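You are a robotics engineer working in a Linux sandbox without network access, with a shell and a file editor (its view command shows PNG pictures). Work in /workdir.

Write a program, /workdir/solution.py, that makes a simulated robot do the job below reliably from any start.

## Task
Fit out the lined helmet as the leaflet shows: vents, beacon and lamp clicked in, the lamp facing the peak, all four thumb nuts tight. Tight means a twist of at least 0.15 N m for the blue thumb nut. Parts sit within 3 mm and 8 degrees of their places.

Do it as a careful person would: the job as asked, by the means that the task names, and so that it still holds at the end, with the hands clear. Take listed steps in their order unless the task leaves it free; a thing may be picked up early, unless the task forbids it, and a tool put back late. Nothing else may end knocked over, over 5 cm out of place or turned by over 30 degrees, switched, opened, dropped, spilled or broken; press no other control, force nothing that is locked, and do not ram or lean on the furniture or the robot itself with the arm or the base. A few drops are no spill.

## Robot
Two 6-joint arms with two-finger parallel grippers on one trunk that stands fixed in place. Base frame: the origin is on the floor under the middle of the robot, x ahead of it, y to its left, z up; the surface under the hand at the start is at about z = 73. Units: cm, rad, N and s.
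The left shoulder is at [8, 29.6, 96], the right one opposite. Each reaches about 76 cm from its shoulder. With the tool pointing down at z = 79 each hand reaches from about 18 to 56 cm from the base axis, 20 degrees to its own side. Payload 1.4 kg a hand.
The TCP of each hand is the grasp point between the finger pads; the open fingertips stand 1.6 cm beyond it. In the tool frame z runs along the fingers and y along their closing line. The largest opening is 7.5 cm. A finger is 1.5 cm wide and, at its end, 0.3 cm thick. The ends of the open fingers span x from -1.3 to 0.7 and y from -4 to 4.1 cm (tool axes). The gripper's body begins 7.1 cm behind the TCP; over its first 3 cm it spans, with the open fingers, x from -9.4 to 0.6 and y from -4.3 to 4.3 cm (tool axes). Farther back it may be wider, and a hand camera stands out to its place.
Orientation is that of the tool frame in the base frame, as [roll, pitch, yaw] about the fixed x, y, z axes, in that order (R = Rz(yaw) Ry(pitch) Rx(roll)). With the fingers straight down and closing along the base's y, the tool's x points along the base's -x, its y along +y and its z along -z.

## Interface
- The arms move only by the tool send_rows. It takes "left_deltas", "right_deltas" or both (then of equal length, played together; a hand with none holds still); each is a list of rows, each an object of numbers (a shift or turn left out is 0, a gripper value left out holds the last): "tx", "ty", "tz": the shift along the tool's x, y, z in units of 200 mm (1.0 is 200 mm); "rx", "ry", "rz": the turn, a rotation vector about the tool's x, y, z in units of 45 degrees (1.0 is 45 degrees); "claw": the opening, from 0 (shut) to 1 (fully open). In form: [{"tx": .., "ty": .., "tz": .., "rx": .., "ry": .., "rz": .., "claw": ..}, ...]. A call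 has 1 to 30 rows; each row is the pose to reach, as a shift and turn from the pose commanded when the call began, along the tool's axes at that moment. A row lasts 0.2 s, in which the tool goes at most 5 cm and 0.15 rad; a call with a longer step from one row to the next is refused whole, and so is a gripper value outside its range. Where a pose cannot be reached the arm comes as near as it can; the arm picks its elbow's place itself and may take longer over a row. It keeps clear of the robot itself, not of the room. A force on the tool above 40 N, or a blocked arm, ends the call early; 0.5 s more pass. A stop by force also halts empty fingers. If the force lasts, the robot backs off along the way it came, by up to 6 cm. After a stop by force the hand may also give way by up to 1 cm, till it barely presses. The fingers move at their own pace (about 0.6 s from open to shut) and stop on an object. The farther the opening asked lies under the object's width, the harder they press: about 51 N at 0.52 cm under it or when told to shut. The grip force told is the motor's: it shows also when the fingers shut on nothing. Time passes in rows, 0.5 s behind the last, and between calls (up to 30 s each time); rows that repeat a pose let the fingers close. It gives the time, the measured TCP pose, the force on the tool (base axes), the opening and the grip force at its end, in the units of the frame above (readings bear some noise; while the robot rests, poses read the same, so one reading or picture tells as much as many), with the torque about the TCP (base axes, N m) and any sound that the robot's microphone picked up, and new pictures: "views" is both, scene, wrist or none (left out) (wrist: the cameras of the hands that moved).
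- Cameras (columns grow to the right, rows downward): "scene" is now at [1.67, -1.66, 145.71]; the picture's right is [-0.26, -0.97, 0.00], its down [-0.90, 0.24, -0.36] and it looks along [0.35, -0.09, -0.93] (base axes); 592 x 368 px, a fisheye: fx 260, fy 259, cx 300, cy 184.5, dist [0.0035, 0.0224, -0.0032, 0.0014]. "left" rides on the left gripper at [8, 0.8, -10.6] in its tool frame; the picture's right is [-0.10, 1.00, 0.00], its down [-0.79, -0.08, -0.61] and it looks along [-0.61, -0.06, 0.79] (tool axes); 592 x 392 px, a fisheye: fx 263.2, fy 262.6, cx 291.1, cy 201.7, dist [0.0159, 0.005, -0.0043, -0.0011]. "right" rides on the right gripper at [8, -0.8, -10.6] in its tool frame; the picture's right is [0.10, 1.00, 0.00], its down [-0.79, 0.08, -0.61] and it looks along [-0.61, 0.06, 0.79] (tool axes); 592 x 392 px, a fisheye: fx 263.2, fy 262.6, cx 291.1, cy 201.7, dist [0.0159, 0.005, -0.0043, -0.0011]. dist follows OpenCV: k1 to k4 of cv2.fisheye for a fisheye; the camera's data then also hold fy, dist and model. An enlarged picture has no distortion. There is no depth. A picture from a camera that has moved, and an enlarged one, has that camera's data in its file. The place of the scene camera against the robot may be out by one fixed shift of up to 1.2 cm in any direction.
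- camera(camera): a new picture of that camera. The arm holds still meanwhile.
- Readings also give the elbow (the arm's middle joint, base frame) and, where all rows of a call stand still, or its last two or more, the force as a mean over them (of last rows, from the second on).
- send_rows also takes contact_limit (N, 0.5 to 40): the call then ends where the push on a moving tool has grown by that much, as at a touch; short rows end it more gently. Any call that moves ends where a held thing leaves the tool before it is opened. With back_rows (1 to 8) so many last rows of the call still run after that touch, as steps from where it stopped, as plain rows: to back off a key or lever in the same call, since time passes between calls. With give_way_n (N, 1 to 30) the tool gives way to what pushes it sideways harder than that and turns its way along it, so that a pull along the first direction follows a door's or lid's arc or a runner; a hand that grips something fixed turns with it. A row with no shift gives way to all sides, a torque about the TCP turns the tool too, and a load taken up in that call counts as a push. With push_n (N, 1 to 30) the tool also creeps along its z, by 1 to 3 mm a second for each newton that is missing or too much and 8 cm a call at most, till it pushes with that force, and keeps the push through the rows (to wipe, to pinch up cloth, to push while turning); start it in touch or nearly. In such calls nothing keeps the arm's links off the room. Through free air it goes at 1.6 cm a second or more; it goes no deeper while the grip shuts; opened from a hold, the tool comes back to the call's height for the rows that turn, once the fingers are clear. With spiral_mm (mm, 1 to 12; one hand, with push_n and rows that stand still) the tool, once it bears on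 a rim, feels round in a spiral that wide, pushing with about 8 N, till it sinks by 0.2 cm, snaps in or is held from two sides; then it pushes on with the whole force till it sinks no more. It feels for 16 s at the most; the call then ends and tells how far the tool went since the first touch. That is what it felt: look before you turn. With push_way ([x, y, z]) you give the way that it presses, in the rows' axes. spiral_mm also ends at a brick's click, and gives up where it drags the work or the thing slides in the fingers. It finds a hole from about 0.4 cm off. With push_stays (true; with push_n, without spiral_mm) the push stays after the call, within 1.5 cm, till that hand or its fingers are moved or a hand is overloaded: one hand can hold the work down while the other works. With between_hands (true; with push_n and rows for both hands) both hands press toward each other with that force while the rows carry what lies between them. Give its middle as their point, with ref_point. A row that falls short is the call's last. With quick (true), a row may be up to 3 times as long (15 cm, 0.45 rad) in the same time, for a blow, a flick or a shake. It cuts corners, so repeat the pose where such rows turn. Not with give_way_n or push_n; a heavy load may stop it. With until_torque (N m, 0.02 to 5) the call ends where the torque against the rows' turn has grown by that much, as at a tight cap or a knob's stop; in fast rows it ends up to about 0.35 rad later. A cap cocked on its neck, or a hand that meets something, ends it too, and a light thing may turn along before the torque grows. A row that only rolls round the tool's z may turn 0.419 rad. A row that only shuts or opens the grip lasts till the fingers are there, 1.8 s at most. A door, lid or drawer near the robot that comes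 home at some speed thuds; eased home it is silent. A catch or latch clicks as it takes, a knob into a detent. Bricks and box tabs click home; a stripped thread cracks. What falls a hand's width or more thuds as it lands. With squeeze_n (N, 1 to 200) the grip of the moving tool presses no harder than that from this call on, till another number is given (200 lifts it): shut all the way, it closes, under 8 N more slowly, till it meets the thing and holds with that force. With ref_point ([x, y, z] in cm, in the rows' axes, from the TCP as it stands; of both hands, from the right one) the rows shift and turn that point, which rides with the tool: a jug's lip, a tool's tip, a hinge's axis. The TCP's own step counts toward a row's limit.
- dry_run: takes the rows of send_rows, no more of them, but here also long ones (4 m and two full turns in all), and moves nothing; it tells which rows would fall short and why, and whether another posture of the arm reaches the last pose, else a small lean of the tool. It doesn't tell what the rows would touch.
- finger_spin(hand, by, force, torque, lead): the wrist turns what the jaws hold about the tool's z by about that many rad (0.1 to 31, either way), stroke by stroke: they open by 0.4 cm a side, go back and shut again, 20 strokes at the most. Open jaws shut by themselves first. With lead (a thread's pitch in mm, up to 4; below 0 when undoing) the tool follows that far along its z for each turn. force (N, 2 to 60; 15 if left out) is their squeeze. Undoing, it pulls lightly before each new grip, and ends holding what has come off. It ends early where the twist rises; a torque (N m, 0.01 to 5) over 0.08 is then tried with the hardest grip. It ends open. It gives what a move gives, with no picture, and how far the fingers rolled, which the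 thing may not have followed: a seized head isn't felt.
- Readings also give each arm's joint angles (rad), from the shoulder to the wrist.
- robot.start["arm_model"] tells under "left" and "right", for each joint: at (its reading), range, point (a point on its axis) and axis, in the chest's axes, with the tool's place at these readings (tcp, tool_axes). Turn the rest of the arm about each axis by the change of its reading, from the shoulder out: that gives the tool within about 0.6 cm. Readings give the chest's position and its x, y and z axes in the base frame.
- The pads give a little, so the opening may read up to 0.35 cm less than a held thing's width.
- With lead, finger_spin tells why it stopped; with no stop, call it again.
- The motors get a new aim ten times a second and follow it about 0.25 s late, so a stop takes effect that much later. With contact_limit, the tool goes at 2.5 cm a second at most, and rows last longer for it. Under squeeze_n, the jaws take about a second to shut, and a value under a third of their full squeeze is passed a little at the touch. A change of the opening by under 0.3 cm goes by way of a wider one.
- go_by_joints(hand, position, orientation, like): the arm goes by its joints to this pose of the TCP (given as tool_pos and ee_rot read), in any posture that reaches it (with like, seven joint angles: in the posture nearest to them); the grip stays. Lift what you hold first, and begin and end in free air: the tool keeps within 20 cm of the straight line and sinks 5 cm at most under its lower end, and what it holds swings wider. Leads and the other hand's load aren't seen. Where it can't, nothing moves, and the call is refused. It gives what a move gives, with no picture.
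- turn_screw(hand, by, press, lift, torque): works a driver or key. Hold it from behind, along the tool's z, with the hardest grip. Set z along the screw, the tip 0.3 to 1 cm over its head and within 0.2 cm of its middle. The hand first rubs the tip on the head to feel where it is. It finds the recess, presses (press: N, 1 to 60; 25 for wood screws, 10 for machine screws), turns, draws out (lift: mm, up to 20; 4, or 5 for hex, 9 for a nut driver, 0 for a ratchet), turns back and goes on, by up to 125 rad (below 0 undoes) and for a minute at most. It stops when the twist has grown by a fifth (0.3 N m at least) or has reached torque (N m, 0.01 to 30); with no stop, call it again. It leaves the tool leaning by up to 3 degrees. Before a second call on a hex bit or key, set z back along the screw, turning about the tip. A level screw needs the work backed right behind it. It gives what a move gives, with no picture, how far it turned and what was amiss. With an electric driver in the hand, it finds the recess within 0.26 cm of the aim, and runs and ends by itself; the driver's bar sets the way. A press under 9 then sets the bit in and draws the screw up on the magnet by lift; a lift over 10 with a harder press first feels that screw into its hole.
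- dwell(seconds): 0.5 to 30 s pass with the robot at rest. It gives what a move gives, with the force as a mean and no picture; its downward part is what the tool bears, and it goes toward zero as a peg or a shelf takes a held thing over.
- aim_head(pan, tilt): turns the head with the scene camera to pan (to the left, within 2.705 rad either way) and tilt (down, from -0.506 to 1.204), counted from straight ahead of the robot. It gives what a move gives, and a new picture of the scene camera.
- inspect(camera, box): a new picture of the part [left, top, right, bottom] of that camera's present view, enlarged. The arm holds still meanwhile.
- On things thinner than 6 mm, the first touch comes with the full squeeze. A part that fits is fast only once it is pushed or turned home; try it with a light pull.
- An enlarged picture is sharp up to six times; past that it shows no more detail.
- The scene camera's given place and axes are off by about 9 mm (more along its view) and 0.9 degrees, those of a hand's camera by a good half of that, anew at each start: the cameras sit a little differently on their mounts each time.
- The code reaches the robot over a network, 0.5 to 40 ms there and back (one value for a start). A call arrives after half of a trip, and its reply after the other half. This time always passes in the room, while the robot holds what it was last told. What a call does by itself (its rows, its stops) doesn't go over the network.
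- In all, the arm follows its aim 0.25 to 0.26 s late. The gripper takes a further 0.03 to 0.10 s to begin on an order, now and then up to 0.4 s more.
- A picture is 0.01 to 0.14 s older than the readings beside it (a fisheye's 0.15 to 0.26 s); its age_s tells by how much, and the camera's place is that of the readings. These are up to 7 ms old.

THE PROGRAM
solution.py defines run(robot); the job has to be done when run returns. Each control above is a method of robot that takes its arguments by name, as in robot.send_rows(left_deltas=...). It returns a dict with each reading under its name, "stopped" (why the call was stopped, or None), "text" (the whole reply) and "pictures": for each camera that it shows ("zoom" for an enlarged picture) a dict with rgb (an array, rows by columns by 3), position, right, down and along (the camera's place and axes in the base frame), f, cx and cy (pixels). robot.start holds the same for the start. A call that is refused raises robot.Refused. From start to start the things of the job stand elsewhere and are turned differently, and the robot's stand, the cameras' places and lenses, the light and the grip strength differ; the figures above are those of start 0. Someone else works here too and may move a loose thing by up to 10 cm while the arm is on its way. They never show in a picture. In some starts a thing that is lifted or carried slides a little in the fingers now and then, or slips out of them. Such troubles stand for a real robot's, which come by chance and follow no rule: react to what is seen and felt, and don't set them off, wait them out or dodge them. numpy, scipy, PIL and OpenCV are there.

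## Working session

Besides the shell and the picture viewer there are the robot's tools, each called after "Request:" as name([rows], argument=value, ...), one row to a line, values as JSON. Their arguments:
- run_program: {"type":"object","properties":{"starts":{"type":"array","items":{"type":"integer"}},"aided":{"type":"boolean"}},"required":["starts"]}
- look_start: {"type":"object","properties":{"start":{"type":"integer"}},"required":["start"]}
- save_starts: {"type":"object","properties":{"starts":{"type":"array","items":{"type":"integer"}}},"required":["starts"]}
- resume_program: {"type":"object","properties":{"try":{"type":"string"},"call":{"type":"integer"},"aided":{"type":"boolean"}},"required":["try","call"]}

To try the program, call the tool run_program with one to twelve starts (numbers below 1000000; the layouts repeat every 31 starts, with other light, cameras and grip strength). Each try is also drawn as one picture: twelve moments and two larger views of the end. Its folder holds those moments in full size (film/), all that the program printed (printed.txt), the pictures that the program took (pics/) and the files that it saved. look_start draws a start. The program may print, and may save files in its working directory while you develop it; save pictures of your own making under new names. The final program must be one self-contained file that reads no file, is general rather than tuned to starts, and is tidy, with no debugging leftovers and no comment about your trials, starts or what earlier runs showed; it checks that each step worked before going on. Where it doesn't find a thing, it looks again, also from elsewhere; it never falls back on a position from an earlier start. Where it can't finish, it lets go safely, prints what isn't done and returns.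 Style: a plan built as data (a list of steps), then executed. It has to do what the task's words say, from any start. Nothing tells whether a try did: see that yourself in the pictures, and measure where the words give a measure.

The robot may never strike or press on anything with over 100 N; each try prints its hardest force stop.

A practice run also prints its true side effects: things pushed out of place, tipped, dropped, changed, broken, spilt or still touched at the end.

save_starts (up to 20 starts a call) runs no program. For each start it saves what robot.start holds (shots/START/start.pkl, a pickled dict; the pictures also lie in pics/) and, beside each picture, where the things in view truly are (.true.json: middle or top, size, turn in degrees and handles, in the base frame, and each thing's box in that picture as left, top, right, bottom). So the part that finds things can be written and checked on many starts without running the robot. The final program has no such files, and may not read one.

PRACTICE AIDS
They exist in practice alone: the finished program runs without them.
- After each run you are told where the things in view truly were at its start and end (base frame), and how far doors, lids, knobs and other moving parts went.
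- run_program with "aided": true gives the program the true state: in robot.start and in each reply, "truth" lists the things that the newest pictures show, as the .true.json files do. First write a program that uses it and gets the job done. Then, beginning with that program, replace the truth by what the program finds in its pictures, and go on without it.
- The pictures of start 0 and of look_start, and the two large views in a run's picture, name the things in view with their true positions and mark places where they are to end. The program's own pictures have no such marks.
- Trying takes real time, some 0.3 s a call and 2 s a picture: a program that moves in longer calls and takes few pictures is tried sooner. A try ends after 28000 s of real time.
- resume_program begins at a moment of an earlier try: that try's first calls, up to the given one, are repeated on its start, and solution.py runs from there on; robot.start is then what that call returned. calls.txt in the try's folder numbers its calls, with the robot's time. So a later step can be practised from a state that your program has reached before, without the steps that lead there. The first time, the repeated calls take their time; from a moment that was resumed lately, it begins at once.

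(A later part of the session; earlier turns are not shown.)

```bash
cd /workdir && cat src/e_arm.py src/f_bench.py | head -c 29900
```

```text
# ---------------------------------------------------------------------------- the arms

UPPER_ARM, FOREARM, CRANK, WRIST_LINK = 26.4, 25.226, 0.2405, 7.4
WRIST_TO_TOOL = np.array([4.4, 0, 16.64])
LIMITS = np.array([(-2.583, 3.019), (-1.536, 2.059), (CRANK + 0.12, 3.054), (-1.536, 1.536), (0.035, 3.107),
                   (-2.059, 2.059)])
PARKED = np.array([0, -0.55, 1.75, 1.3, np.pi / 2, 0])
FRICTION_LAG = np.array([3, 6, 5, 4, 4, 3]) * 1e-3
STIFFNESS = np.array([80, 80, 80, 10, 10, 10])
WIDE_OPEN = 7.5
PAD = np.array([0, 0, 1.05])
MOUNTS = {"left": pose((7.95, 0.78, -10.64), rot((-0.4967, -0.5478, 1.6012))),
          "right": pose((7.95, -0.78, -10.64), rot((-0.5333, -0.4842, 1.4148)))}
SHELF = box((-20, 16.3), (-46, 46), (77.5, 85.8))
TRUNK = [SHELF, lathe(None, (6, 80), (9, 155)),
         *(lathe(None, (6.3, 80), (6.3, 100), at=(6, y, 0)) for y in (30, -30))]

# Sections of a finger: z, least x, greatest x, thickness.
FINGER = [(1.6, -0.45, 0.55, 0.33), (0.8, -1.15, 0.63, 0.5), (0, -1.85, 0.7, 0.7), (-1, -2.9, 0.7, 1),
          (-2.2, -4.5, 0.7, 1.5), (-3.4, -6.1, 0.7, 2.05), (-4.7, -9.2, 0.7, 2.6)]
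FINGER_POINTS = np.array([(x, y, z) for z, low, high, thickness in FINGER
                          for x in np.linspace(low, high, 3) for y in (0, thickness)])
FINGER_SOLIDS = [Solid(None, FINGER_POINTS[part] * (1, side, 1) + (0.05, 0, 0.05))
                 for side in (1, -1) for part in (slice(24), slice(18, None))]
PALM = box((-9.4, 0.7), (-4.6, 4.6), (-10, -4.7))
# Balls round the rest of the hand: x, y, z, radius.
HAND_BALLS = np.array([(8.7, 0, -11.9, 2.2), (5, 0, -12.2, 1.3), (2, 0, -12.2, 1.3), (-7.5, 0, -10, 2.2),
                       (-4.4, 0, -10.5, 3.5), (-4.4, 0, -13.5, 3.4),
                       *product((-9, -4.5, 0.1), (-3.8, 0, 3.8), [-7.7], [0.75])])


def fingers(tool, opening):
    spread = [solid.moved(pose(Y * np.sign(solid.points[:, 1].sum()) * opening / 2)) for solid in FINGER_SOLIDS]
    return moved([*spread, PALM], tool)


def hand_balls(opening):
    """Middles, in the tool's axes, and radii of the balls that stand for the hand."""
    finger = FINGER_POINTS + np.multiply.outer(opening, Y / 2)[..., None, :]
    body = np.broadcast_to(HAND_BALLS[:, :3], finger.shape[:-2] + (len(HAND_BALLS), 3))
    return (np.concatenate([finger, finger * (1, -1, 1), body], -2),
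            np.r_[np.zeros(2 * len(FINGER_POINTS)), HAND_BALLS[:, 3]])


def link_slopes(q):
    """The angles of upper arm, forearm and wrist link from the upright."""
    return q[..., 1], q[..., 1] + q[..., 2] - CRANK, q[..., 1:4].sum(-1)


def connect(ends, free_part):
    """Grows trees of joint angles from two ends till they meet, and gives the shortened way, if any.

    It needs to be told how far a straight move gets.
    """
    start, goal = ends
    if free_part(start, goal) is goal:
        return [goal]
    trees = [[start]], [[goal]]
    for count in range(300):
        near = trees[count % 2][RANDOM.integers(len(trees[0]))][-1]
        onward = RANDOM.uniform(0, 0.5, 2) @ (np.array([ends[1 - count % 2], PARKED]) - near)
        target = near + onward * (count % 6 < 4) + RANDOM.normal(0, 0.1 + count / 1500, 6)
        target = np.clip(target, LIMITS[:, 0] + 0.15, LIMITS[:, 1] - 0.15)
        for tree in trees:
            branch = min(tree, key=lambda way: norm(way[-1] - target))
            tree.append(branch + [free_part(branch[-1], target)])
        if trees[0][-1][-1] is trees[1][-1][-1]:
            rest, way = trees[0][-1][1:] + trees[1][-1][-2::-1], [start]
            while rest:
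                far = next(k for k in reversed(range(len(rest))) if not k or free_part(way[-1], rest[k]) is rest[k])
                way, rest = way + [rest[far]], rest[far + 1:]
            return way[1:]
    return []


class Arm:
    """One arm: where it truly is for given joint readings, and how it is moved."""

    def __init__(self, robot, name):
        self.robot, self.name, self.side = robot, name, 1 if name == "right" else -1
        self.shoulder = np.array([6, -30 * self.side, 96])
        self.lens = robot.start["pictures"][name]
        self.stand, self.mount = np.eye(4), MOUNTS[name]
        self.offsets, self.sag = np.zeros(6), np.zeros(4)
        self.load = self.taken_at = self.calibration = None
        self.heard, self.pops, self.shunned = "", [], []
        self.note(robot.start)
        self.aim, self.is_anchored = self.joints, False

    def note(self, reply):
        joints, sound = np.delete(reply[self.name + "_joint angles"], 2), reply["text"].partition("heard")[2]
        if "pop" in sound:
            self.pops.append(self.tool_at(np.linspace(self.joints, joints, 20))[:, :3, 3])
        self.joints, self.heard = joints, self.heard + sound
        self.opening, self.is_gripping = reply[self.name + "_width"], reply[self.name + "_finger_force"] > 4
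        self.wrench = np.r_[reply[self.name + "_ft_force"], reply[self.name + "_torque"]]
        return reply

    @contextmanager
    def trying(self, tool):
        """Keeps a pose of the tool in mind as one to shun if the work there goes wrong."""
        self.shunned.append(tool)
        yield
        self.shunned.pop()

    def holding(self, load):
        """This arm with another load, for planning."""
        other = copy.copy(self)
        other.load = load
        return other

    def hand(self, tool, opening):
        """The fingers and their load as solids that hide things."""
        return fingers(tool, opening) + ([self.load.hull.moved(tool)] if self.load else [])

    # Kinematics. The ideal arm is the one that the robot's readings and rows speak of.

    def ideal(self, q):
        """The tool's pose in the base frame, and points along the arm."""
        swing, slopes = rot(self.side * q[..., :1] * Z), link_slopes(q)
        out = swing[..., 0]
        points = [self.shoulder + 2 * out]
        for length, slope in zip((UPPER_ARM, FOREARM, WRIST_LINK), slopes):
            points.append(points[-1] + length * (np.sin(slope)[..., None] * out + np.cos(slope)[..., None] * Z))
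        _, elbow, bend, wrist = points
        link = swing @ rot(slopes[2][..., None] * Y)
        turn = link @ rot(self.side * (q[..., 4:5] - np.pi / 2) * X) @ rot(self.side * q[..., 5:] * Z)
        along = [elbow + (bend - elbow) * share for share in (0, 0.25, 0.5, 0.75, 1)] + [wrist, wrist - 6.5 * link[..., 0]]
        return pose(wrist + turn @ WRIST_TO_TOOL, turn), np.stack(along, -2)

    def flex(self, q):
        """By how much the true joint angles differ from the readings."""
        upper, fore, link = map(np.sin, link_slopes(q))
        loads = np.stack([upper + 0.6 * fore + 0.3 * link, fore + 0.4 * link, link, np.cos(q[..., 4])], -1)
        return self.offsets + (loads * self.sag) @ np.eye(6)[1:5]

    def tool_at(self, q):
        return self.stand @ self.ideal(q + self.flex(q))[0]

    @property
    def tool(self):
        return self.tool_at(self.joints)

    @property
    def camera(self):
        return self.tool @ self.mount

    def solve(self, tool):
        """The joint readings that bring the tool to a pose, and how far they keep from their limits and full stretch."""
        tool = inv(self.stand) @ tool
        x, y, z = np.moveaxis(carry(tool, -WRIST_TO_TOOL) - self.shoulder, -1, 0)
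        swing = np.arctan2(y, x)
        turn = rot(-swing[..., None] * Z) @ tool[..., :3, :3]
        slope = np.arctan2(turn[..., 0, 2], turn[..., 2, 2]) % (2 * np.pi)
        out, up = np.hypot(x, y) - 2 - WRIST_LINK * np.sin(slope), z - WRIST_LINK * np.cos(slope)
        stretch = (out ** 2 + up ** 2 - UPPER_ARM ** 2 - FOREARM ** 2) / (2 * UPPER_ARM * FOREARM)
        bend = np.arccos(np.clip(stretch, -1, 1))
        lean = np.arctan2(out, up) - np.arctan2(FOREARM * np.sin(bend), UPPER_ARM + FOREARM * np.cos(bend))
        q = np.stack([self.side * swing, lean, bend + CRANK, slope - lean - bend - CRANK,
                      np.pi / 2 - self.side * np.arcsin(np.clip(turn[..., 1, 2], -1, 1)),
                      self.side * np.arctan2(turn[..., 1, 0], turn[..., 1, 1])], -1)
        q = q - self.flex(q - self.flex(q))
        slack = np.minimum(q - LIMITS[:, 0], LIMITS[:, 1] - q).min(-1)
        return q, np.minimum(slack, (UPPER_ARM + FOREARM - 0.1 - np.hypot(out, up)) / 12)

    def room(self, q, opening, obstacles, enough=4.0, caution=1):
        """How far the fingers and their load keep from obstacles; for the rest it is divided by caution."""
        tool, links = self.ideal(q + self.flex(q))
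        points, radii = hand_balls(opening)
        if self.load:
            held = carry(self.load.frame, self.load.kind.samples)
            points, radii = np.r_[points, held], np.r_[radii, np.zeros(len(held))]
        points = carry(self.stand, np.concatenate([carry(tool, points), links], -2))
        radii = np.r_[radii, [4.8] * links.shape[-2]]
        return (clearances(obstacles, points, radii, enough * caution) / np.where(radii > 0, caution, 1)).min(-1)

    def body(self, q):
        """The forearm and the hand as one obstacle."""
        tool, links = self.ideal(q)
        points = carry(self.stand, np.r_[links, carry(tool, np.r_[HAND_BALLS[:, :3], [(0, 0, 0)]])])
        return Solid(None, np.concatenate([points + corner for corner in product((-3.5, 3.5), repeat=3)]))

    def motions(self, q):
        """How fast each joint shifts (in metres) and turns the place between the pads."""
        pads = self.tool_at(q + 1e-4 * np.eye(7, 6, -1)) @ pose(PAD)
        return np.array([step_between(pads[0], pad) for pad in pads[1:]]) * np.repeat([1e2, 1e4], 3)

    def strides(self, start, end):
        """The length of a move of the joints, in rows at a brisk pace."""
        tools = self.ideal(np.linspace(start, end, 7))[0]
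        turns = rotvec(tools[1:, :3, :3] @ np.swapaxes(tools[:-1, :3, :3], 1, 2))
        return 6 * max(norm(np.diff(tools[:, :3, 3], axis=0), axis=1).max() / 3.5, norm(turns, axis=1).max() / 0.12,
                       np.abs(end - start).max() / 0.8)

    def route(self, goal, opening, obstacles):
        """Joint angles to pass on a free way to a goal. The way leaves more room away from its ends."""
        ends = np.array([self.joints, goal])
        places, tight = self.tool_at(ends)[:, :3, 3], self.room(ends, opening, obstacles)

        def free_part(start, end):
            shares = np.sin(np.linspace(0, np.pi / 2, int(5 * self.strides(start, end)) + 5)) ** 2
            way = start + np.outer(shares, end - start)
            gone = norm(self.tool_at(way)[:, None, :3, 3] - places, axis=2)
            wanted = (np.minimum(0.7 * care * tight, tight - 0.1) + 0.12 * care * gone).min(1)
            blocked = np.flatnonzero(self.room(way, opening, obstacles) < np.minimum(wanted, 3 * care))
            return way[blocked[0] * 3 // 4] if len(blocked) else end

        for care in (1, 0.6, 0.35):
            way = connect(ends, free_part)
            if way:
                return way
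        raise Trouble(f"no free way for the {self.name} arm")

    # Moves.

    def send(self, path, opening=None, **options):
        """Plays joint angles as rows, with more rows between them where they are far apart."""
        path = [q for start, end in zip([self.aim, *path], path)
                for q in np.linspace(start, end, int(self.strides(start, end) / 1.22) + 2)[1:]]
        for first in range(0, len(path), 30):
            part = np.array(path[first:first + 30])
            rows = []
            for step in inv(self.ideal(self.aim)[0]) @ self.ideal(part)[0]:
                numbers = np.r_[step[:3, 3] / 20, rotvec(step[:3, :3]) / (45 * DEG)].tolist()
                rows.append(dict(zip(("tx", "ty", "tz", "rx", "ry", "rz"), numbers)))
                if opening is not None:
                    rows[-1]["claw"] = float(np.clip(opening / WIDE_OPEN, 0, 1))
            reply = self.note(self.robot.send_rows(**{self.name + "_deltas": rows}, **options))
            if reply["stopped"] or "out of reach" in reply["text"]:
                self.aim, self.is_anchored = self.joints, False
                raise Trouble(f"the {self.name} arm was stopped: {reply['stopped'] or 'out of reach'}")
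            self.aim = part[-1]

    def anchor(self):
        """Makes the robot's commanded pose a known one. For free air only."""
        tool = self.ideal(self.joints)[0]
        self.aim, self.is_anchored = self.joints, True
        self.note(self.robot.go_by_joints(hand=self.name, position=tool[:3, 3].tolist(),
                                          orientation=Rotation.from_matrix(tool[:3, :3]).as_euler("xyz").tolist()))

    def travel(self, goal, obstacles, opening=None):
        """Goes to joint angles round the obstacles, with a soft start and a soft end."""
        if not self.is_anchored:
            self.anchor()
        way = np.array([self.aim, *self.route(goal, max(self.opening, opening or 0), obstacles)])
        marks = np.cumsum([0] + [self.strides(start, end) + 1e-6 for start, end in zip(way, way[1:])])
        count = int(marks[-1]) + 4
        pace = np.minimum(np.minimum(np.arange(1, count + 1) / 3, np.arange(count, 0, -1) / 4), 1)
        gone = np.cumsum(pace) / pace.sum() * marks[-1]
        self.send(np.stack([np.interp(gone, marks, angles) for angles in way.T], 1), opening)

    def go(self, tool, obstacles, opening=None):
        """Travels to a pose of the tool and comes to rest there."""
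        goal, slack = self.solve(tool)
        if slack < 0.015:
            raise Trouble(f"out of the {self.name} arm's reach")
        self.travel(goal, obstacles, opening)
        self.rest()

    def follow(self, tools, opening=None, press=0):
        """Leads the tool through poses, pressing down with some force.

        Each joint is aimed ahead by what it gives under that force and by what its friction holds it back.
        """
        path, slack = self.solve(np.array(tools))
        if slack.min() < 0.015:
            raise Trouble(f"out of the {self.name} arm's reach")
        aims, place, lag = [], self.joints, np.zeros(6)
        press -= self.load.kind.weight if self.load else 0
        for q in path:
            moving = np.abs(q - place) > 0.0008
            lag = np.where(moving, np.sign(q - place) * FRICTION_LAG, lag)
            place = np.where(moving, q, place)
            give = -press * self.motions(q)[:, 2] / STIFFNESS
            aims.append(np.clip(q + lag + give, *(LIMITS + (0.005, -0.005)).T))
        self.send([*np.linspace(self.aim, aims[0], int(press / 3) + 2)[1:-1], *aims, aims[-1]], opening)

    def glide(self, goal, pace=0.6, opening=None, press=0):
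        """Goes straight to a pose of the tool."""
        step = step_between(self.tool, goal)
        count = int(max(norm(step[:3]), 10 * norm(step[3:])) / pace) + 1
        self.follow(nudged(self.tool, np.outer(np.arange(1, count + 1) / count, step)), opening, press)

    def back_off(self, way):
        """Goes as far along a way as the arm reaches."""
        tools = shifted(self.tool, np.outer(np.arange(1, 9) / 8, way))
        tools = tools[np.minimum.accumulate(self.solve(tools)[1]) > 0.02]
        if len(tools):
            self.follow(tools)
            self.rest()

    def inch(self, point, shift, joints):
        """Shifts a point of the hand a little with a few joints; friction holds the others just where they are."""
        steps = np.zeros(6)
        steps[joints] = np.linalg.lstsq(self.levers(point)[joints, :len(shift)].T, shift, rcond=0.1)[0]
        moving = np.abs(steps) > 0.0015
        lead = np.clip(np.sign(steps) * (self.aim - self.joints), FRICTION_LAG, 3 * FRICTION_LAG)
        aim = np.where(moving, self.joints + steps + np.sign(steps) * lead, self.aim)
        self.send([*np.linspace(self.aim, aim, 3 + int(np.abs(steps).max() / 0.01))[1:], aim])

    def levers(self, point):
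        """How fast each joint moves a point of the hand."""
        tools = self.tool_at(self.joints + 1e-4 * np.eye(6))
        return (carry(tools @ inv(self.tool), point) - point) / 1e-4

    def is_held_back(self):
        return (np.abs(self.aim - self.joints) > 4 * FRICTION_LAG)[:3].any()

    def twist(self):
        """The torque about the upright with which the held thing resists a clockwise turn."""
        return self.wrench[5]

    def rest(self):
        """Waits till the arm stands still."""
        for _ in range(5):
            before = self.joints
            self.note(self.robot.dwell(seconds=0.5))
            if np.abs(self.joints - before).max() < 0.004:
                break

    def grip(self, opening, squeeze=200):
        self.send([self.aim], opening, squeeze_n=squeeze)

    def look(self, points, least=50):
        """An enlarged picture from the hand's camera of the region that holds some points."""
        return zoom(self.robot, self.name, Picture(self.lens, self.camera), points, least)


def zoom(robot, camera, whole, points, least):
    pixels = np.clip(whole.project(np.array(points)), 0, whole.size)
    half = np.clip(np.ptp(pixels, axis=0).max() / 2 + 8, least, 150)
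    middle = np.clip((pixels.min(0) + pixels.max(0)) / 2, half, whole.size - half)
    reply = robot.inspect(camera=camera, box=[int(edge) for edge in (*middle - half, *middle + half)])
    return Picture(reply["pictures"]["zoom"], whole.frame)


# ---------------------------------------------------------------------------- finding things

def seek(picture, image, points, weights, guess, spread):
    """The pose near a guess at which weighted points gather the most of an image."""
    best = np.zeros((1, 6))
    for stage in range(9):
        count, width = (4000, 1) if stage < 3 else (2000, 0.9 * 0.68 ** stage)
        around = best[RANDOM.integers(len(best), size=count)] * (stage >= 3)
        steps = np.r_[best, around + RANDOM.normal(size=(count, 6)) * spread * width]
        pixels = picture.project(carry(nudged(guess, steps), points)).astype(np.float32)
        scores = cv2.remap(image.astype(np.float32), pixels, None, cv2.INTER_LINEAR) @ weights
        best = steps[np.argsort(-scores)[:120 - 13 * stage]]
    return nudged(guess, best[0]), scores.max() / weights[weights > 0].sum()


def seek_sheet(picture, image, corners, guess, spread):
    """Finds a rectangle that stands out in an image."""
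    points, shares = [], np.linspace(0.1, 0.9, 6)[:, None]
    for start, end, onward in zip(corners, np.roll(corners, -1, 0), np.roll(corners, -2, 0)):
        points += [start + (end - start) * shares + unit(onward - end) * inset for inset in (0.6, -0.6, 3, -3)]
    return seek(picture, image, np.concatenate(points), np.tile(np.repeat([1, -1], 6), 8), guess, spread)


def fit_helmet(picture, guess, fitted, spread, blockers=(), **options):
    """Fits the helmet with those of its parts that have no play. The spread holds for its crown."""
    parts = [solid.moved(thing.frame) for thing in fitted if thing.kind.is_round for solid in thing.kind.vivid]
    shape = moved(HELMET + parts, pose(-CROWN))
    blockers = [*blockers, *(thing.hull.moved(guess) for thing in fitted if not thing.kind.is_round)]
    fit = fit_edges(shape, guess @ pose(CROWN), picture, spread, blockers=blockers, **options)
    return Fit(fit.frame @ pose(-CROWN), fit.support, fit.edges)


def refind_helmet(picture, guess, fitted, spread, blockers=()):
    """Fits the helmet, from ever farther starts as long as the picture bears the fit out poorly."""
    best = fit_helmet(picture, guess, fitted, spread, blockers)
    for count in range(40):
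        if best.support > 0.72 - 0.15 * (count > 6) or best.edges < 25:
            break
        step = RANDOM.normal(0, (0.3, 0.3, 0, 0, 0, 0.03)) * min(0.7 + count / 10, 2)
        other = fit_helmet(picture, nudged(guess, step), fitted, np.multiply(spread, (3, 3, 1, 1, 1, 4)), blockers)
        best = other if other.support > best.support + 0.08 else best
    return best


def levelled(helmet):
    """The helmet's pose, set flat on the board."""
    return pose(carry(helmet, CROWN) * (1, 1, 0), rot(rotvec(helmet[:3, :3]) * Z))


def seek_helmet(picture, guess, spread, blockers=()):
    """Finds the bare helmet by the bright rings of its sockets."""
    grey = picture.rgb.min(2).astype(np.float32)
    ridges = np.clip(cv2.GaussianBlur(grey, (0, 0), 1.5) - cv2.GaussianBlur(grey, (0, 0), 4), -20, 30)
    points = np.concatenate([circle(12) * ring + (x, y, 0) for x, y, ring in SOCKETS])
    crown, _ = seek(picture, cv2.GaussianBlur(ridges, (0, 0), 1), points, np.ones(len(points)),
                    guess @ pose(CROWN), spread)
    return fit_helmet(picture, crown @ pose(-CROWN), [], [2] * 3 + [0.1] * 3, blockers, reaches=(0.2, 0.15, 0.1, 0.05))


def camera_pose(data):
    left, _, right = np.linalg.svd(np.array([data["right"], data["down"], data["along"]], float).T)
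    return pose(data["position"], left @ right)


def floor_under(points):
    """The height of the table, the board or a holder under points; beside the table it is far down."""
    return np.max([np.where(((points > low) & (points < high))[..., :2].all(-1), high[2], -99)
                   for low, high in (solid.bounds for solid in SURFACES)], 0)


def over_floors(eye, ray, height):
    """The points of a ray that are at some height over the bench or over the helmet's crown."""
    points = []
    for low, high in (solid.bounds for solid in FLOORS):
        point = eye + ray * (high[2] + height - eye[2]) / min(ray[2], -0.05)
        if ((point > low) & (point < high))[:2].all() and floor_under(point + 0.6 * circle(4)).min() <= high[2]:
            points.append(point)
    return [point for point in points if point[2] < eye[2]]


def grounded(kind, frame, eye):
    """The pose of a part on the bench, slid along the line of sight till it touches."""
    way = unit(eye - frame[:3, 3])
    for _ in range(3):
        gap = clearances(SURFACES, carry(frame, kind.points), 0).min()
        frame = shifted(frame, -way * gap * (gap < 3))
    return frame


def likely_turns(patch, turns, count):
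    """Those turns of a part whose outlines match best, no two of them alike, with their scores."""
    chosen = []
    for score, turn in sorted(((patch.match(turn)[0], turn) for turn in turns), key=lambda entry: -entry[0]):
        if len(chosen) < count and all(patch.kind.difference(turn, other) > 25 * DEG for _, other in chosen):
            chosen.append((score, turn))
    return chosen


def locate(kind, picture, point, search, blockers, expected=np.eye(3)):
    """Finds how a loose part lies near a point. In doubt it is taken to be tilted as expected."""
    patch, blockers = Patch(picture, kind, point, search, blockers), [*blockers, *SURFACES[1:]]
    guesses = [(*guess, 0.012) for guess in [(0.9, expected), *likely_turns(patch, kind.resting, 8)]]
    guesses += [(*guess, 0.15) for turns in kind.leaning for guess in likely_turns(patch, turns, 1)]
    enough, results = max(guess[0] for guess in guesses[1:]) - 0.12, []

    def weigh(middle, turn, play):
        fit = fit_edges(moved(kind.shape, pose(-kind.middle)), pose(middle, turn), picture,
                        (2, 2, 0.4, play, play, 0.3), blockers=blockers,
                        reaches=(0.12 * kind.radius + 0.1, 0.25, 0.15, 0.1, 0.05))
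        frame = fit.frame @ pose(-kind.middle)
        score = patch.match(frame[:3, :3])[0]
        unsteady = ramp(norm(rotvec(kind.topple(frame[:3, :3]))), 2 * DEG, 8 * DEG)
        is_propped = np.ptp(floor_under(middle + kind.radius * circle(8)).clip(0)) > 0
        is_expected = frame[:3, 2] @ expected[:, 2] > 0.9
        merit = (fit.support + 0.15 * np.log(1 + fit.support * fit.edges) + 2 * score + 0.1 * is_expected
                 + likeness(moved(kind.shape, frame), picture, blockers) - unsteady * (0.08 if is_propped else 0.2))
        support = fit.support * ramp(fit.edges, 0, 10 * kind.radius) * ramp(score, 0.4, 0.7)
        results.append((merit, Fit(frame, support, fit.edges)))
        return max(results, key=lambda result: result[0])[1]

    for _, turn, play in (guess for guess in guesses if guess[0] > enough):
        turn, _, ray = patch.climb(turn, [Z])
        height = carry(kind.lying(turn, np.zeros(3)), kind.middle)[2]
        middles = [middle for middle in over_floors(picture.eye, ray, height) if abs(middle[2] - point[2]) < 5]
        for middle in middles or [picture.eye + patch.range * ray]:
            best = weigh(middle, turn, play)
    return weigh(carry(best.frame, kind.middle), best.frame[:3, :3], 0.15)


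def spots(picture, kind, blockers):
    """Points where a picture shows enough of a part's colour, the largest first."""
    shade = tone(cv2.GaussianBlur(picture.rgb, (0, 0), 1.2), kind.colour)
    level = 0.5
    if kind.colour == "white":
        pixels = picture.project(np.array(list(product(np.linspace(*BOARD_X, 8), np.linspace(*BOARD_Y, 20), [BOARD_TOP]))))
        columns, rows = pixels[picture.shows(pixels)].astype(int).T
        level = np.percentile(shade[rows, columns] if len(rows) > 20 else shade, 60) + 0.6
    mask = cv2.morphologyEx((shade > level).astype(np.uint8), cv2.MORPH_CLOSE, np.ones((5, 5), np.uint8))
    thickness, found = cv2.distanceTransform(np.pad(mask, 1), cv2.DIST_L2, 5)[1:-1, 1:-1].copy(), []
    for _ in range(150):
        _, thickest, _, pixel = cv2.minMaxLoc(thickness)
        if thickest < 2:
            break
        ray = picture.rays(np.array(pixel))
        free, blot = first_hits(blockers, picture.eye, ray[None])[1][0], 1.5 * thickest + 3
        for point in over_floors(picture.eye, ray, 1.2):
            scale = picture.scale(point)
            blot = max(blot, min(kind.radius, 3) * scale)
            in_view = free > norm(point - picture.eye) + (1 if point[2] < SOCKET_HEIGHT else -2)
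            if in_view and min(0.16 * kind.radius, 1) < thickest / scale < 1.3 * kind.radius:
                found.append(point)
        cv2.circle(thickness, pixel, int(blot), 0, -1)
    return found


class Bench:
    """What is known of the workplace: where the robot stands, what lies about and what is fitted."""

    def __init__(self, robot):
        self.robot = robot
        self.arms = [Arm(robot, "left"), Arm(robot, "right")]
        self.helmet, self.leaflet = np.eye(4), None
        self.loose, self.fitted = [], []
        self.overview = self.stand = None
        self.misses = 0

    def lying_about(self, kind):
        return [thing for thing in self.loose if thing.kind is kind]

    def fitted_at(self, seat):
        return next((thing for thing in self.fitted if norm((thing.frame - seat.frame)[:3, 3]) < 0.7), None)

    @contextmanager
    def without(self, thing):
        """Leaves a fitted part out of account for a while."""
        self.fitted.remove(thing)
        try:
            yield
        finally:
            self.fitted.append(thing)

    def tall_things(self, but=None):
        shape = HELMET + [solid for thing in self.fitted if thing is not but for solid in thing.shape]
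        return moved([solid for solid in shape if not solid.is_mark], self.helmet) + [self.leaflet]

    def screens(self, arm=None, tool=None, opening=WIDE_OPEN):
        """What may hide things from the scene camera, or from a hand's camera now or with the tool at a pose."""
        if arm is None:
            return [*self.tall_things(), SHELF.moved(self.stand)]
        hand = arm.hand(arm.tool, arm.opening) if tool is None else arm.hand(tool, opening)
        return [*self.tall_things(), SHELF.moved(shifted(arm.stand, (0.5, 0, 0.3))), *hand]

    def others(self, thing):
        return [other.hull for other in self.loose if other is not thing]

    def obstacles(self, arm, but=None, parked=False):
        others = [other.body(PARKED if parked else other.joints) for other in self.arms if other.name != arm.name]
        loose = [solid for thing in self.loose if thing is not but for solid in thing.shape]
        return SURFACES + PEGS + WALLS + moved(TRUNK, arm.stand) + self.tall_things(but) + others + loose

    def park(self, but=None):
        for arm in self.arms:
            if arm is not but and np.abs(arm.joints - PARKED).max() > 0.05:
                arm.travel(PARKED, self.obstacles(arm) if self.leaflet else [])

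    def look(self, points, least=45):
        """An enlarged picture from the scene camera."""
        return zoom(self.robot, "scene", self.overview, points, least)

    def find_helmet(self):
        """Finds the board, the helmet on it and the leaflet, and so sets up the bench frame."""
        corners = np.array([(x, y, BOARD_TOP) for x, y in zip(np.repeat(BOARD_X, 2), (*BOARD_Y, *BOARD_Y[::-1]))])
        for pan, tilt in ((0, 1.05), (0.15, 0.95), (-0.15, 1.15), (0.4, 0.9), (-0.4, 0.9)):
            data = self.robot.aim_head(pan=pan, tilt=tilt)["pictures"]["scene"]
            self.robot.dwell(seconds=0.5)
            data = self.robot.camera(camera="scene")["pictures"]["scene"]
            view = self.overview = Picture(data, camera_pose(data))
            board, _ = seek_sheet(view, tone(view.rgb, "green"), corners, pose((47, 0, 73)), (8, 8, 0.5, 0, 0, 0.1))
            fit = seek_helmet(self.look(carry(board, CROWN + 11 * circle(8))), board, (0.6, 0.6, 0.6, 0.01, 0.01, 0.02))
            if fit.support > 0.6:
                break
        else:
            raise Trouble("the helmet is not to be seen")
        view.frame = inv(fit.frame) @ view.frame
        self.stand = pose(CROWN) @ inv(pose(carry(fit.frame, CROWN), levelled(fit.frame)[:3, :3]))
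        for arm in self.arms:
            arm.stand = self.stand
        white = tone(view.rgb, "white")
        white = ramp(white, *np.percentile(white, (50, 97)))
        self.leaflet = LEAFLET.moved(seek_sheet(view, white, LEAFLET_FACE, pose((32, -26, 0)), (5, 6, 0, 0, 0, 0.2))[0])

    def track_helmet(self):
        """Finds the helmet anew, for it has some play between its pegs, and notes which parts a
```

```bash
cd /workdir && cat src/e_arm.py src/f_bench.py | tail -c +29901; cat dev/dbg.py
```

```text
re still on it."""
        picture = self.look(CROWN + 11 * circle(8))
        fit = refind_helmet(picture, self.helmet, self.fitted, (0.3, 0.3, 0.02, 0.001, 0.001, 0.03))
        if fit.support < 0.3:
            raise Trouble("the helmet is not seen in its place")
        self.helmet = levelled(fit.frame)
        self.fitted = [thing for thing in self.fitted if thing.kind.colour == "white"
                       or not is_gone(Thing(thing.kind, fit.frame @ thing.frame), picture, self.tall_things(thing), 0.5)]

    def heed_pops(self):
        """Counts those clicked parts as loose again that a hand was nearest to when a pop was heard."""
        for arm in self.arms:
            while arm.pops:
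                way = carry(inv(self.helmet), arm.pops.pop())
                gaps = {thing: norm(way - thing.middle, axis=1).min() for thing in self.fitted
                        if thing.kind in (VENT, BEACON, LAMP)}
                for thing, gap in gaps.items():
                    thing.is_fast &= gap > min(gaps.values()) + 1.5

    def missing(self, kind):
        held = [arm.load for arm in self.arms if arm.load]
        return KIT[kind] - sum(thing.kind is kind for thing in self.loose + self.fitted + held)

    def survey(self, regions, arm=None):
        """Brings the list of loose parts up to date, by the scene camera or by a hand's."""
        look, blockers = (arm or self).look, self.screens(arm)
        pictures = [look(region) for region in regions]
        self.loose = [thing for thing in self.loose if not any(is_gone(thing, view, blockers) for view in pictures)]
        placed = [Thing(thing.kind, self.helmet @ thing.frame) for thing in self.fitted]
        for kind in filter(self.missing, KIT):
            found = []
            for point in (point for picture in pictures for point in spots(picture, kind, blockers)):
                sure = [thing for support, thing in found if support > 0.7]
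                known = [thing for thing in self.loose + placed + sure if thing.kind.colour == kind.colour]
                if len(sure) < self.missing(kind) and not any(thing.touches(point) for thing in known):
                    close = look(ball(point, 1.6 * kind.radius))
                    fit = locate(kind, close, point, 0.7 * kind.radius, blockers)
                    frame = grounded(kind, fit.frame, close.eye)
                    found.append((fit.support, Thing(kind, frame, arm is None and fit.support > 0.7)))
            for support, thing in sorted(found, key=lambda entry: -entry[0]):
                apart = [other.middle - thing.middle for other in self.loose + placed if other.kind is kind]
                is_new = all(norm(np.cross(way, unit(thing.middle - close.eye))) > 0.7 * kind.radius for way in apart)
                is_on_bench = floor_under(thing.middle + 2 * (support < 0.7) * circle(4)).min() >= 0
                if support > 0.45 and is_new and is_on_bench and self.missing(kind):
                    self.loose.append(thing)


def in_sight(picture, thing, blockers):
    rim = thing.middle + min(0.7 * thing.kind.radius, 1.3) * circle(6)
    return visible(picture, np.r_[rim, rim + Z], blockers).all()


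def is_gone(thing, picture, blockers, least=0.75):
    """Whether a picture shows the place of a part without it."""
    return (in_sight(picture, thing, blockers)
            and Patch(picture, thing.kind, thing.middle, 0.5, blockers).match(thing.frame[:3, :3])[0] < least)


def look_round(bench):
    """Takes in the bench from the head."""
    bench.park()
    if bench.leaflet is None:
        bench.find_helmet()
    else:
        bench.track_helmet()
    bench.survey([list(product((-22, 30), (y - 24, y + 24), [0])) for y in (-38, -2, 34)])


def visible(picture, points, blockers):
    ways = points - picture.eye
    return picture.shows(picture.project(points), 15) & (first_hits(blockers, picture.eye, unit(ways))[1] > norm(ways, axis=1))


def search(bench, kinds=KIT):
    """Looks for missing parts from the head, then with the hands where the head cannot see, then everywhere."""
    look_round(bench)
    points = np.array(list(product(np.arange(TABLE_X[0] + 1, 34, 2), np.arange(-55, 56, 2), [0.5])))
    points = points[clearances([HELMET[0], bench.leaflet], points + Z, 0) > 0.7]
    hidden = ~visible(bench.overview, points, bench.screens())
    for unseen in (points[hidden], points[::5]):
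        for _ in range(6):
            if not any(map(bench.missing, kinds)):
                return
            if not len(unseen):
                break
            target = max(unseen, key=lambda point: (norm(unseen - point, axis=1) < 10).sum())
            near, views = norm(unseen - target, axis=1) < 18, []
            for arm in bench.arms:
                for q in viewpoints(arm, target, bench.obstacles(arm, parked=True), (22, 42), 3)[0][:150]:
                    tool = arm.tool_at(q)
                    seen = near & visible(Picture(arm.lens, tool @ arm.mount), unseen, bench.screens(arm, tool))
                    views.append((seen.sum(), arm, q, seen))
            count, arm, q, seen = max(views, key=lambda view: view[0], default=(0, None, None, None))
            if count:
                bench.park(but=arm)
                arm.go(arm.tool_at(q), bench.obstacles(arm), WIDE_OPEN)
                bench.survey([(unseen[seen, None] + 3 * circle(4)).reshape(-1, 3)], arm)
            unseen = unseen[~(seen if count else near)]


def viewpoints(arm, target, obstacles, distances, room, count=3000):
    """Joint angles, chosen at random, at which the hand's camera looks at a point past the fingertips."""
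    turns = (about(Z, RANDOM.uniform(0, 360, count)) @ about(Y, RANDOM.uniform(125, 215, count))
             @ about(X, RANDOM.uniform(-45, 45, count)))
    sight = arm.mount[:3, :3] @ unit(np.array([0, -0.33, 1]))
    ahead = arm.mount[:3, 3] + np.outer(RANDOM.uniform(*distances, count), sight)
    tools = pose(target - np.einsum("nij,nj->ni", turns, ahead), turns)
    q, slack = arm.solve(tools)
    steep = -(turns @ sight)[:, 2]
    q, steep = q[slack > 0.15], steep[slack > 0.15]
    free = arm.room(q, WIDE_OPEN, obstacles, room + 1) > room
    return q[free], steep[free]


import time, pickle, traceback, sys
cv2.setNumThreads(1)
np.set_printoptions(suppress=True,precision=2,linewidth=200,legacy='1.25')
_LOG=open('log.txt','w'); _N=[0,0,0.]; _T0=time.process_time()
def log(*a): print(f'[{_N[1]} t{_N[2]:.0f} c{time.process_time()-_T0:.0f}]',*a,file=_LOG,flush=True)
_CALLS=[]; _ARMS=[]
class Spy:
    def __init__(s,r): s._r=r; s.start=r.start; s.Refused=r.Refused; s.last=r.start; s.truth=r.start.get('truth')
    def __getattr__(s,n):
        def f(**kw):
            x=getattr(s._r,n)(**kw); _N[1]+=1; _N[2]=x.get('t',_N[2]); s.last=x
            _CALLS.append((_N[1],n,{k:v for k,v in x.items() if k not in ('pictures','text','truth')},[a.aim for a in _ARMS],[a.load and a.load.kind.name for a in _ARMS]))
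            if x.get('truth'): s.truth=x['truth']
            if x.get('stopped'): log('STOP',x['stopped'])
            extra=[l for l in x['text'].split('\n') if any(w in l.lower() for w in ('sound','click','thud','leant','crack','heard','reach','slid','slip'))]
            if extra: log('TEXT',extra)
            return x
        return f
def overlay(p,shape,T,name,blockers=(),size=400):
    P,n,a,b,_f=outline(moved(shape,T),p,blockers)
    if len(P)<3: im=cv2.resize(p.rgb,(size,size))
    else:
        u=p.project(P); c=(u.min(0)+u.max(0))/2; k=size/(np.ptp(u,axis=0).max()*1.3+30)
        im=cv2.warpAffine(p.rgb,np.c_[np.eye(2)*k,size/2-k*c],(size,size),flags=cv2.INTER_CUBIC)
        for x in (u-c)*k+size/2: cv2.circle(im,tuple(int(v) for v in (x*8).round()),7,(0,255,0),-1,cv2.LINE_AA,3)
    cv2.putText(im,f'{_N[0]} {name}',(4,14),0,.5,(255,0,255),1); cv2.imwrite(f'o{_N[0]:03d}.jpg',im[:,:,::-1]); _N[0]+=1; return f'o{_N[0]-1}'
def wrap(name):
    def deco(g):
        if '.' in name: c,m=name.split('.'); c=globals()[c]; f=getattr(c,m); setattr(c,m,lambda *a,**k:g(f,*a,**k))
        else: f=globals()[name]; globals()[name]=lambda *a,**k:g(f,*a,**k)
    return deco
def desc(kind,T): return f"{kind.name} {carry(T,kind.middle)} tilt {angle(T[:3,2],Z)/DEG:.0f} yaw {np.arctan2(T[1,0],T[0,0])/DEG:.0f}"
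def dd(s): return np.r_[s[:3],s[3:]/DEG]
@wrap('locate')
def _(f,kind,picture,point,search,blockers,*a):
    r=f(kind,picture,point,search,blockers,*a); log('locate',desc(kind,r.frame),f'sup {r.support:.2f} n{r.edges}',overlay(picture,kind.shape,r.frame,f'{kind.name} {r.support:.2f}',blockers)); return r
@wrap('is_gone')
def _(f,thing,picture,blockers,least=.75):
    r=f(thing,picture,blockers,least)
    if in_sight(picture,thing,blockers): log(' still',thing.kind.name,thing.middle,least,round(Patch(picture, thing.kind, thing.middle, 0.5, blockers).match(thing.frame[:3, :3])[0],2),'GONE' if r else '')
    return r
@wrap('plan_shove')
def _(f,bench,thing,shifts,hands):
    r=f(bench,thing,shifts,hands); log('SHOVE?',desc(thing.kind,thing.frame),[(a.name[0],bool(l)) for a,l in hands],*[np.r_[s[:2],c] for c,s in shifts[:2]],*([r.arm.name,r.way*r.length,'z',r.tool[:3,2]] if r.cost<99 else []),f'cost {r.cost:.1f}'); return r
_SH=[0]
@wrap('shove')
def _(f,bench,thing,push,leeway):
    _SH[0]=(bench,thing)
    try: f(bench,thing,push,leeway)
    finally: _SH[0]=0
@wrap('Arm.glide')
def _(f,arm,goal,*a,**k):
    f(arm,goal,*a,**k)
    if _SH[0]:
        bench,thing=_SH[0]; log(' SHOVING',dd(step_between(goal,arm.tool)),'F',arm.wrench[:3],f's{_N[1]}')
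        if SHOVE_PICS: n=_N[1]; cv2.imwrite(f's{n}.jpg',np.hstack([cv2.resize(c.look(ball(thing.middle,7)).rgb,(400,400)) for c in (arm,bench)])[...,::-1])
SHOVE_PICS=False
@wrap('search')
def _(f,bench,kinds=KIT):
    log('SEARCH',[k.name for k in kinds if bench.missing(k)]); return f(bench,kinds)
@wrap('vantage')
def _(f,bench,arm,thing,tool,opening):
    r=f(bench,arm,thing,tool,opening)
    if r is tool or norm(r-tool)>1e-6: log(' vantage','NONE' if r is tool else dd(step_between(tool,r)))
    return r
@wrap('fetch')
def _(f,bench,*a):
    save((bench,_STEP[0])); return f(bench,*a)
_STEP=[0]
@wrap('seek_helmet')
def _(f,picture,guess,spread,blockers=()):
    r=f(picture,guess,spread,blockers); log('seek_helmet',dd(step_between(guess@pose(CROWN),r.frame@pose(CROWN))),f'sup {r.support:.2f} n{r.edges}',overlay(picture,HELMET,r.frame,f'helmet {r.support:.2f}',blockers)); return r
@wrap('Calibration.learn')
def _(f,c,seen,true):
    f(c,seen,true); r=c.misfit(c.errors)[39:].reshape(-1,3)*.1
    if len(seen): log('learn',c.arm.name,np.mean(true,0),'err',np.mean(seen,0)-np.mean(true,0),'after',r[-len(seen):].mean(0),'rms',r.std().round(3))
@wrap('plan_chain')
def _(f,bench,thing,*a,**k):
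    r=f(bench,thing,*a,**k)
    if np.isinf(r.cost): log('PLAN none',desc(thing.kind,thing.frame)); return r
    T=thing.frame@r.grasp; U=r.target@r.grasp; pit=lambda T:np.arctan2(-T[2,0],-T[2,2])/DEG
    log('PLAN',desc(thing.kind,thing.frame),r.arm.name,f'w{r.width} cost {r.cost:.1f} pitch {pit(T):.0f}->{pit(U):.0f}','seat' if r.is_last else 'REST',desc(thing.kind,r.target)); return r
@wrap('refit')
def _(f,thing,picture,spread,blockers,axes=np.eye(3),start=None):
    r=f(thing,picture,spread,blockers,axes,start); m=pose(thing.kind.middle); log(' refit',dd(np.kron(np.eye(2),axes.T)@step_between(thing.frame@m,r.frame@m)),f'sup {r.support:.2f} n{r.edges}',overlay(picture,thing.kind.shape,r.frame,f'refit {r.support:.2f}',blockers)); return r
@wrap('refind_helmet')
def _(f,picture,guess,fitted,spread,blockers=()):
    r=f(picture,guess,fitted,spread,blockers)
    log(' helmet',dd(step_between(guess@pose(CROWN),r.frame@pose(CROWN))),f'sup {r.support:.2f} n{r.edges}',overlay(picture,HELMET+[s for t in fitted for s in t.shape],r.frame,f'helmet {r.support:.2f}',blockers))
    return r
@wrap('offset')
def _(f,b,a,t):
    r=f(b,a,t); log(' offset',r,'F',a.wrench[:3]); return r
@wrap('Arm.inch')
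def _(f,arm,point,shift,joints):
    p=carry(inv(arm.tool),point); r=f(arm,point,shift,joints); log(' inch',np.array(shift),'got',carry(arm.tool,p)-point); return r
@wrap('Arm.grip')
def _(f,arm,*a,**k):
    r=f(arm,*a,**k)
    if not _TW: log(' grip',np.round(a,1),k,arm.opening)
_TW=[]
@wrap('Arm.twist')
def _(f,arm):
    r=f(arm)
    if _TW[-1][0]!=_N[1]: _TW.append((_N[1],r,arm.side,arm.joints,arm.aim,arm.wrench,arm.opening))
    return r
@wrap('measure')
def _(f,b,a,thing,*spread):
    r=f(b,a,thing,*spread); log('measure',thing.kind.name,r[0][:3,3],f'tilt {angle(r[0][:3,2],Z)/DEG:.0f}','tw',' '.join(f'{100*t[1]:.0f}' for t in _TW[measure.k:])); measure.k=len(_TW); return r
measure.k=0
@wrap('bear_down')
def _(f,arm,way,forces):
    t=arm.tool; f(arm,way,forces); log('BEAR',way,'got',dd(step_between(t,arm.tool)),'pitch',round(np.arctan2(-t[2,0],-t[2,2])/DEG),'snap' in arm.heard)
@wrap('plan_hold')
def _(f,*a):
    log('REPRESS'); return f(*a)
@wrap('plan_stroke')
def _(f,*a):
    arm,S=f(*a); log('STROKE',arm.name,(len(S)-1)*7.5,'pitch',round(np.arctan2(-S[0,2,0],-S[0,2,2])/DEG)); return arm,S
@wrap('tighten')
def _(f,*a):
    save((a[0],_STEP[0])); _TW.append((0,0)); measure.k=1
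    try: f(*a)
    finally: log('END tw',' '.join(f'{100*t[1]:.0f}' for t in _TW[measure.k:])); pickle.dump(_TW[1:],open(f'tw{_N[1]}.pkl','wb')); _TW.clear()
@wrap('carry_out')
def _(f,bench,step,**k):
    n=[i for i,s in enumerate(PLAN) if s is step]; log('STEP',step.title)
    if n and n[0]>2: save((bench,n[0])); _STEP[0]=n[0]
    if step.skill.__name__=='calibrate': step.skill=calibrate
    if step.skill is fit_part and step.details[0] is NUT: step.details=(*step.details[:3],tighten)
    return f(bench,step,**k)
_print=print
def print(*a,**k):
    if not k: log('PRINT',*a)
    if not k and sys.exc_info()[0] not in (None,Trouble): log('CRASH',traceback.format_exc())
    if k or 'NOT DONE' in a: _print(*a,**k)
RESUME=STOP=None
Arm.pops=[]; Arm.shunned=[]; Bench.misses=0
@wrap('run')
def _(f,robot):
    global Bench,PLAN
    robot=Spy(robot)
    try:
        b,n=restore(RESUME,robot) if RESUME else (Bench(robot),0); skip=PLAN[STOP or 99:]; _ARMS[:]=b.arms; due=PLAN[n:STOP]
        for _ in range(34):
            if not due: break
            if not carry_out(b,due[0],attempts=4):
                k=PLAN.index(due[0]); print('NOT DONE',due[0].title); skip+=[PLAN[j] for j in {9:[10,11,15],12:[13,14]}.get(k,[])+[k]]
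                if k<3: break
                carry_out(b,Step("clear the hands",make_safe,()))
            b.heed_pops(); due=[s for s in PLAN if (s in due[1:] or s.is_undone(b)) and s not in skip]
        carry_out(b,Step("clear the hands",make_safe,()))
    except BaseException: log('CRASH',traceback.format_exc()); raise
    log('FIN'); pickle.dump(_CALLS,open('calls.pkl','wb'))
_KINDS={k.name:k for k in (VENT,BEACON,NUT,LAMP,RAIL,PEAK)}
def save(obj,name=None):
    class P(pickle.Pickler):
        def persistent_id(s,o):
            if isinstance(o,Kind): return o.name
            if isinstance(o,Spy): return 'robot'
            if isinstance(o,type) and globals().get(o.__name__) is o and o.__module__==Kind.__module__: return 'class '+o.__name__
    with open(name or f'ck{_N[1]}.pkl','wb') as f: P(f).dump((obj,_N))
def restore(path,robot):
    class U(pickle.Unpickler):
        def persistent_load(s,n): return robot if n=='robot' else globals()[n[6:]] if n.startswith('class ') else _KINDS[n]
    obj,n=U(open(path,'rb')).load(); _N[:]=n; return obj
```

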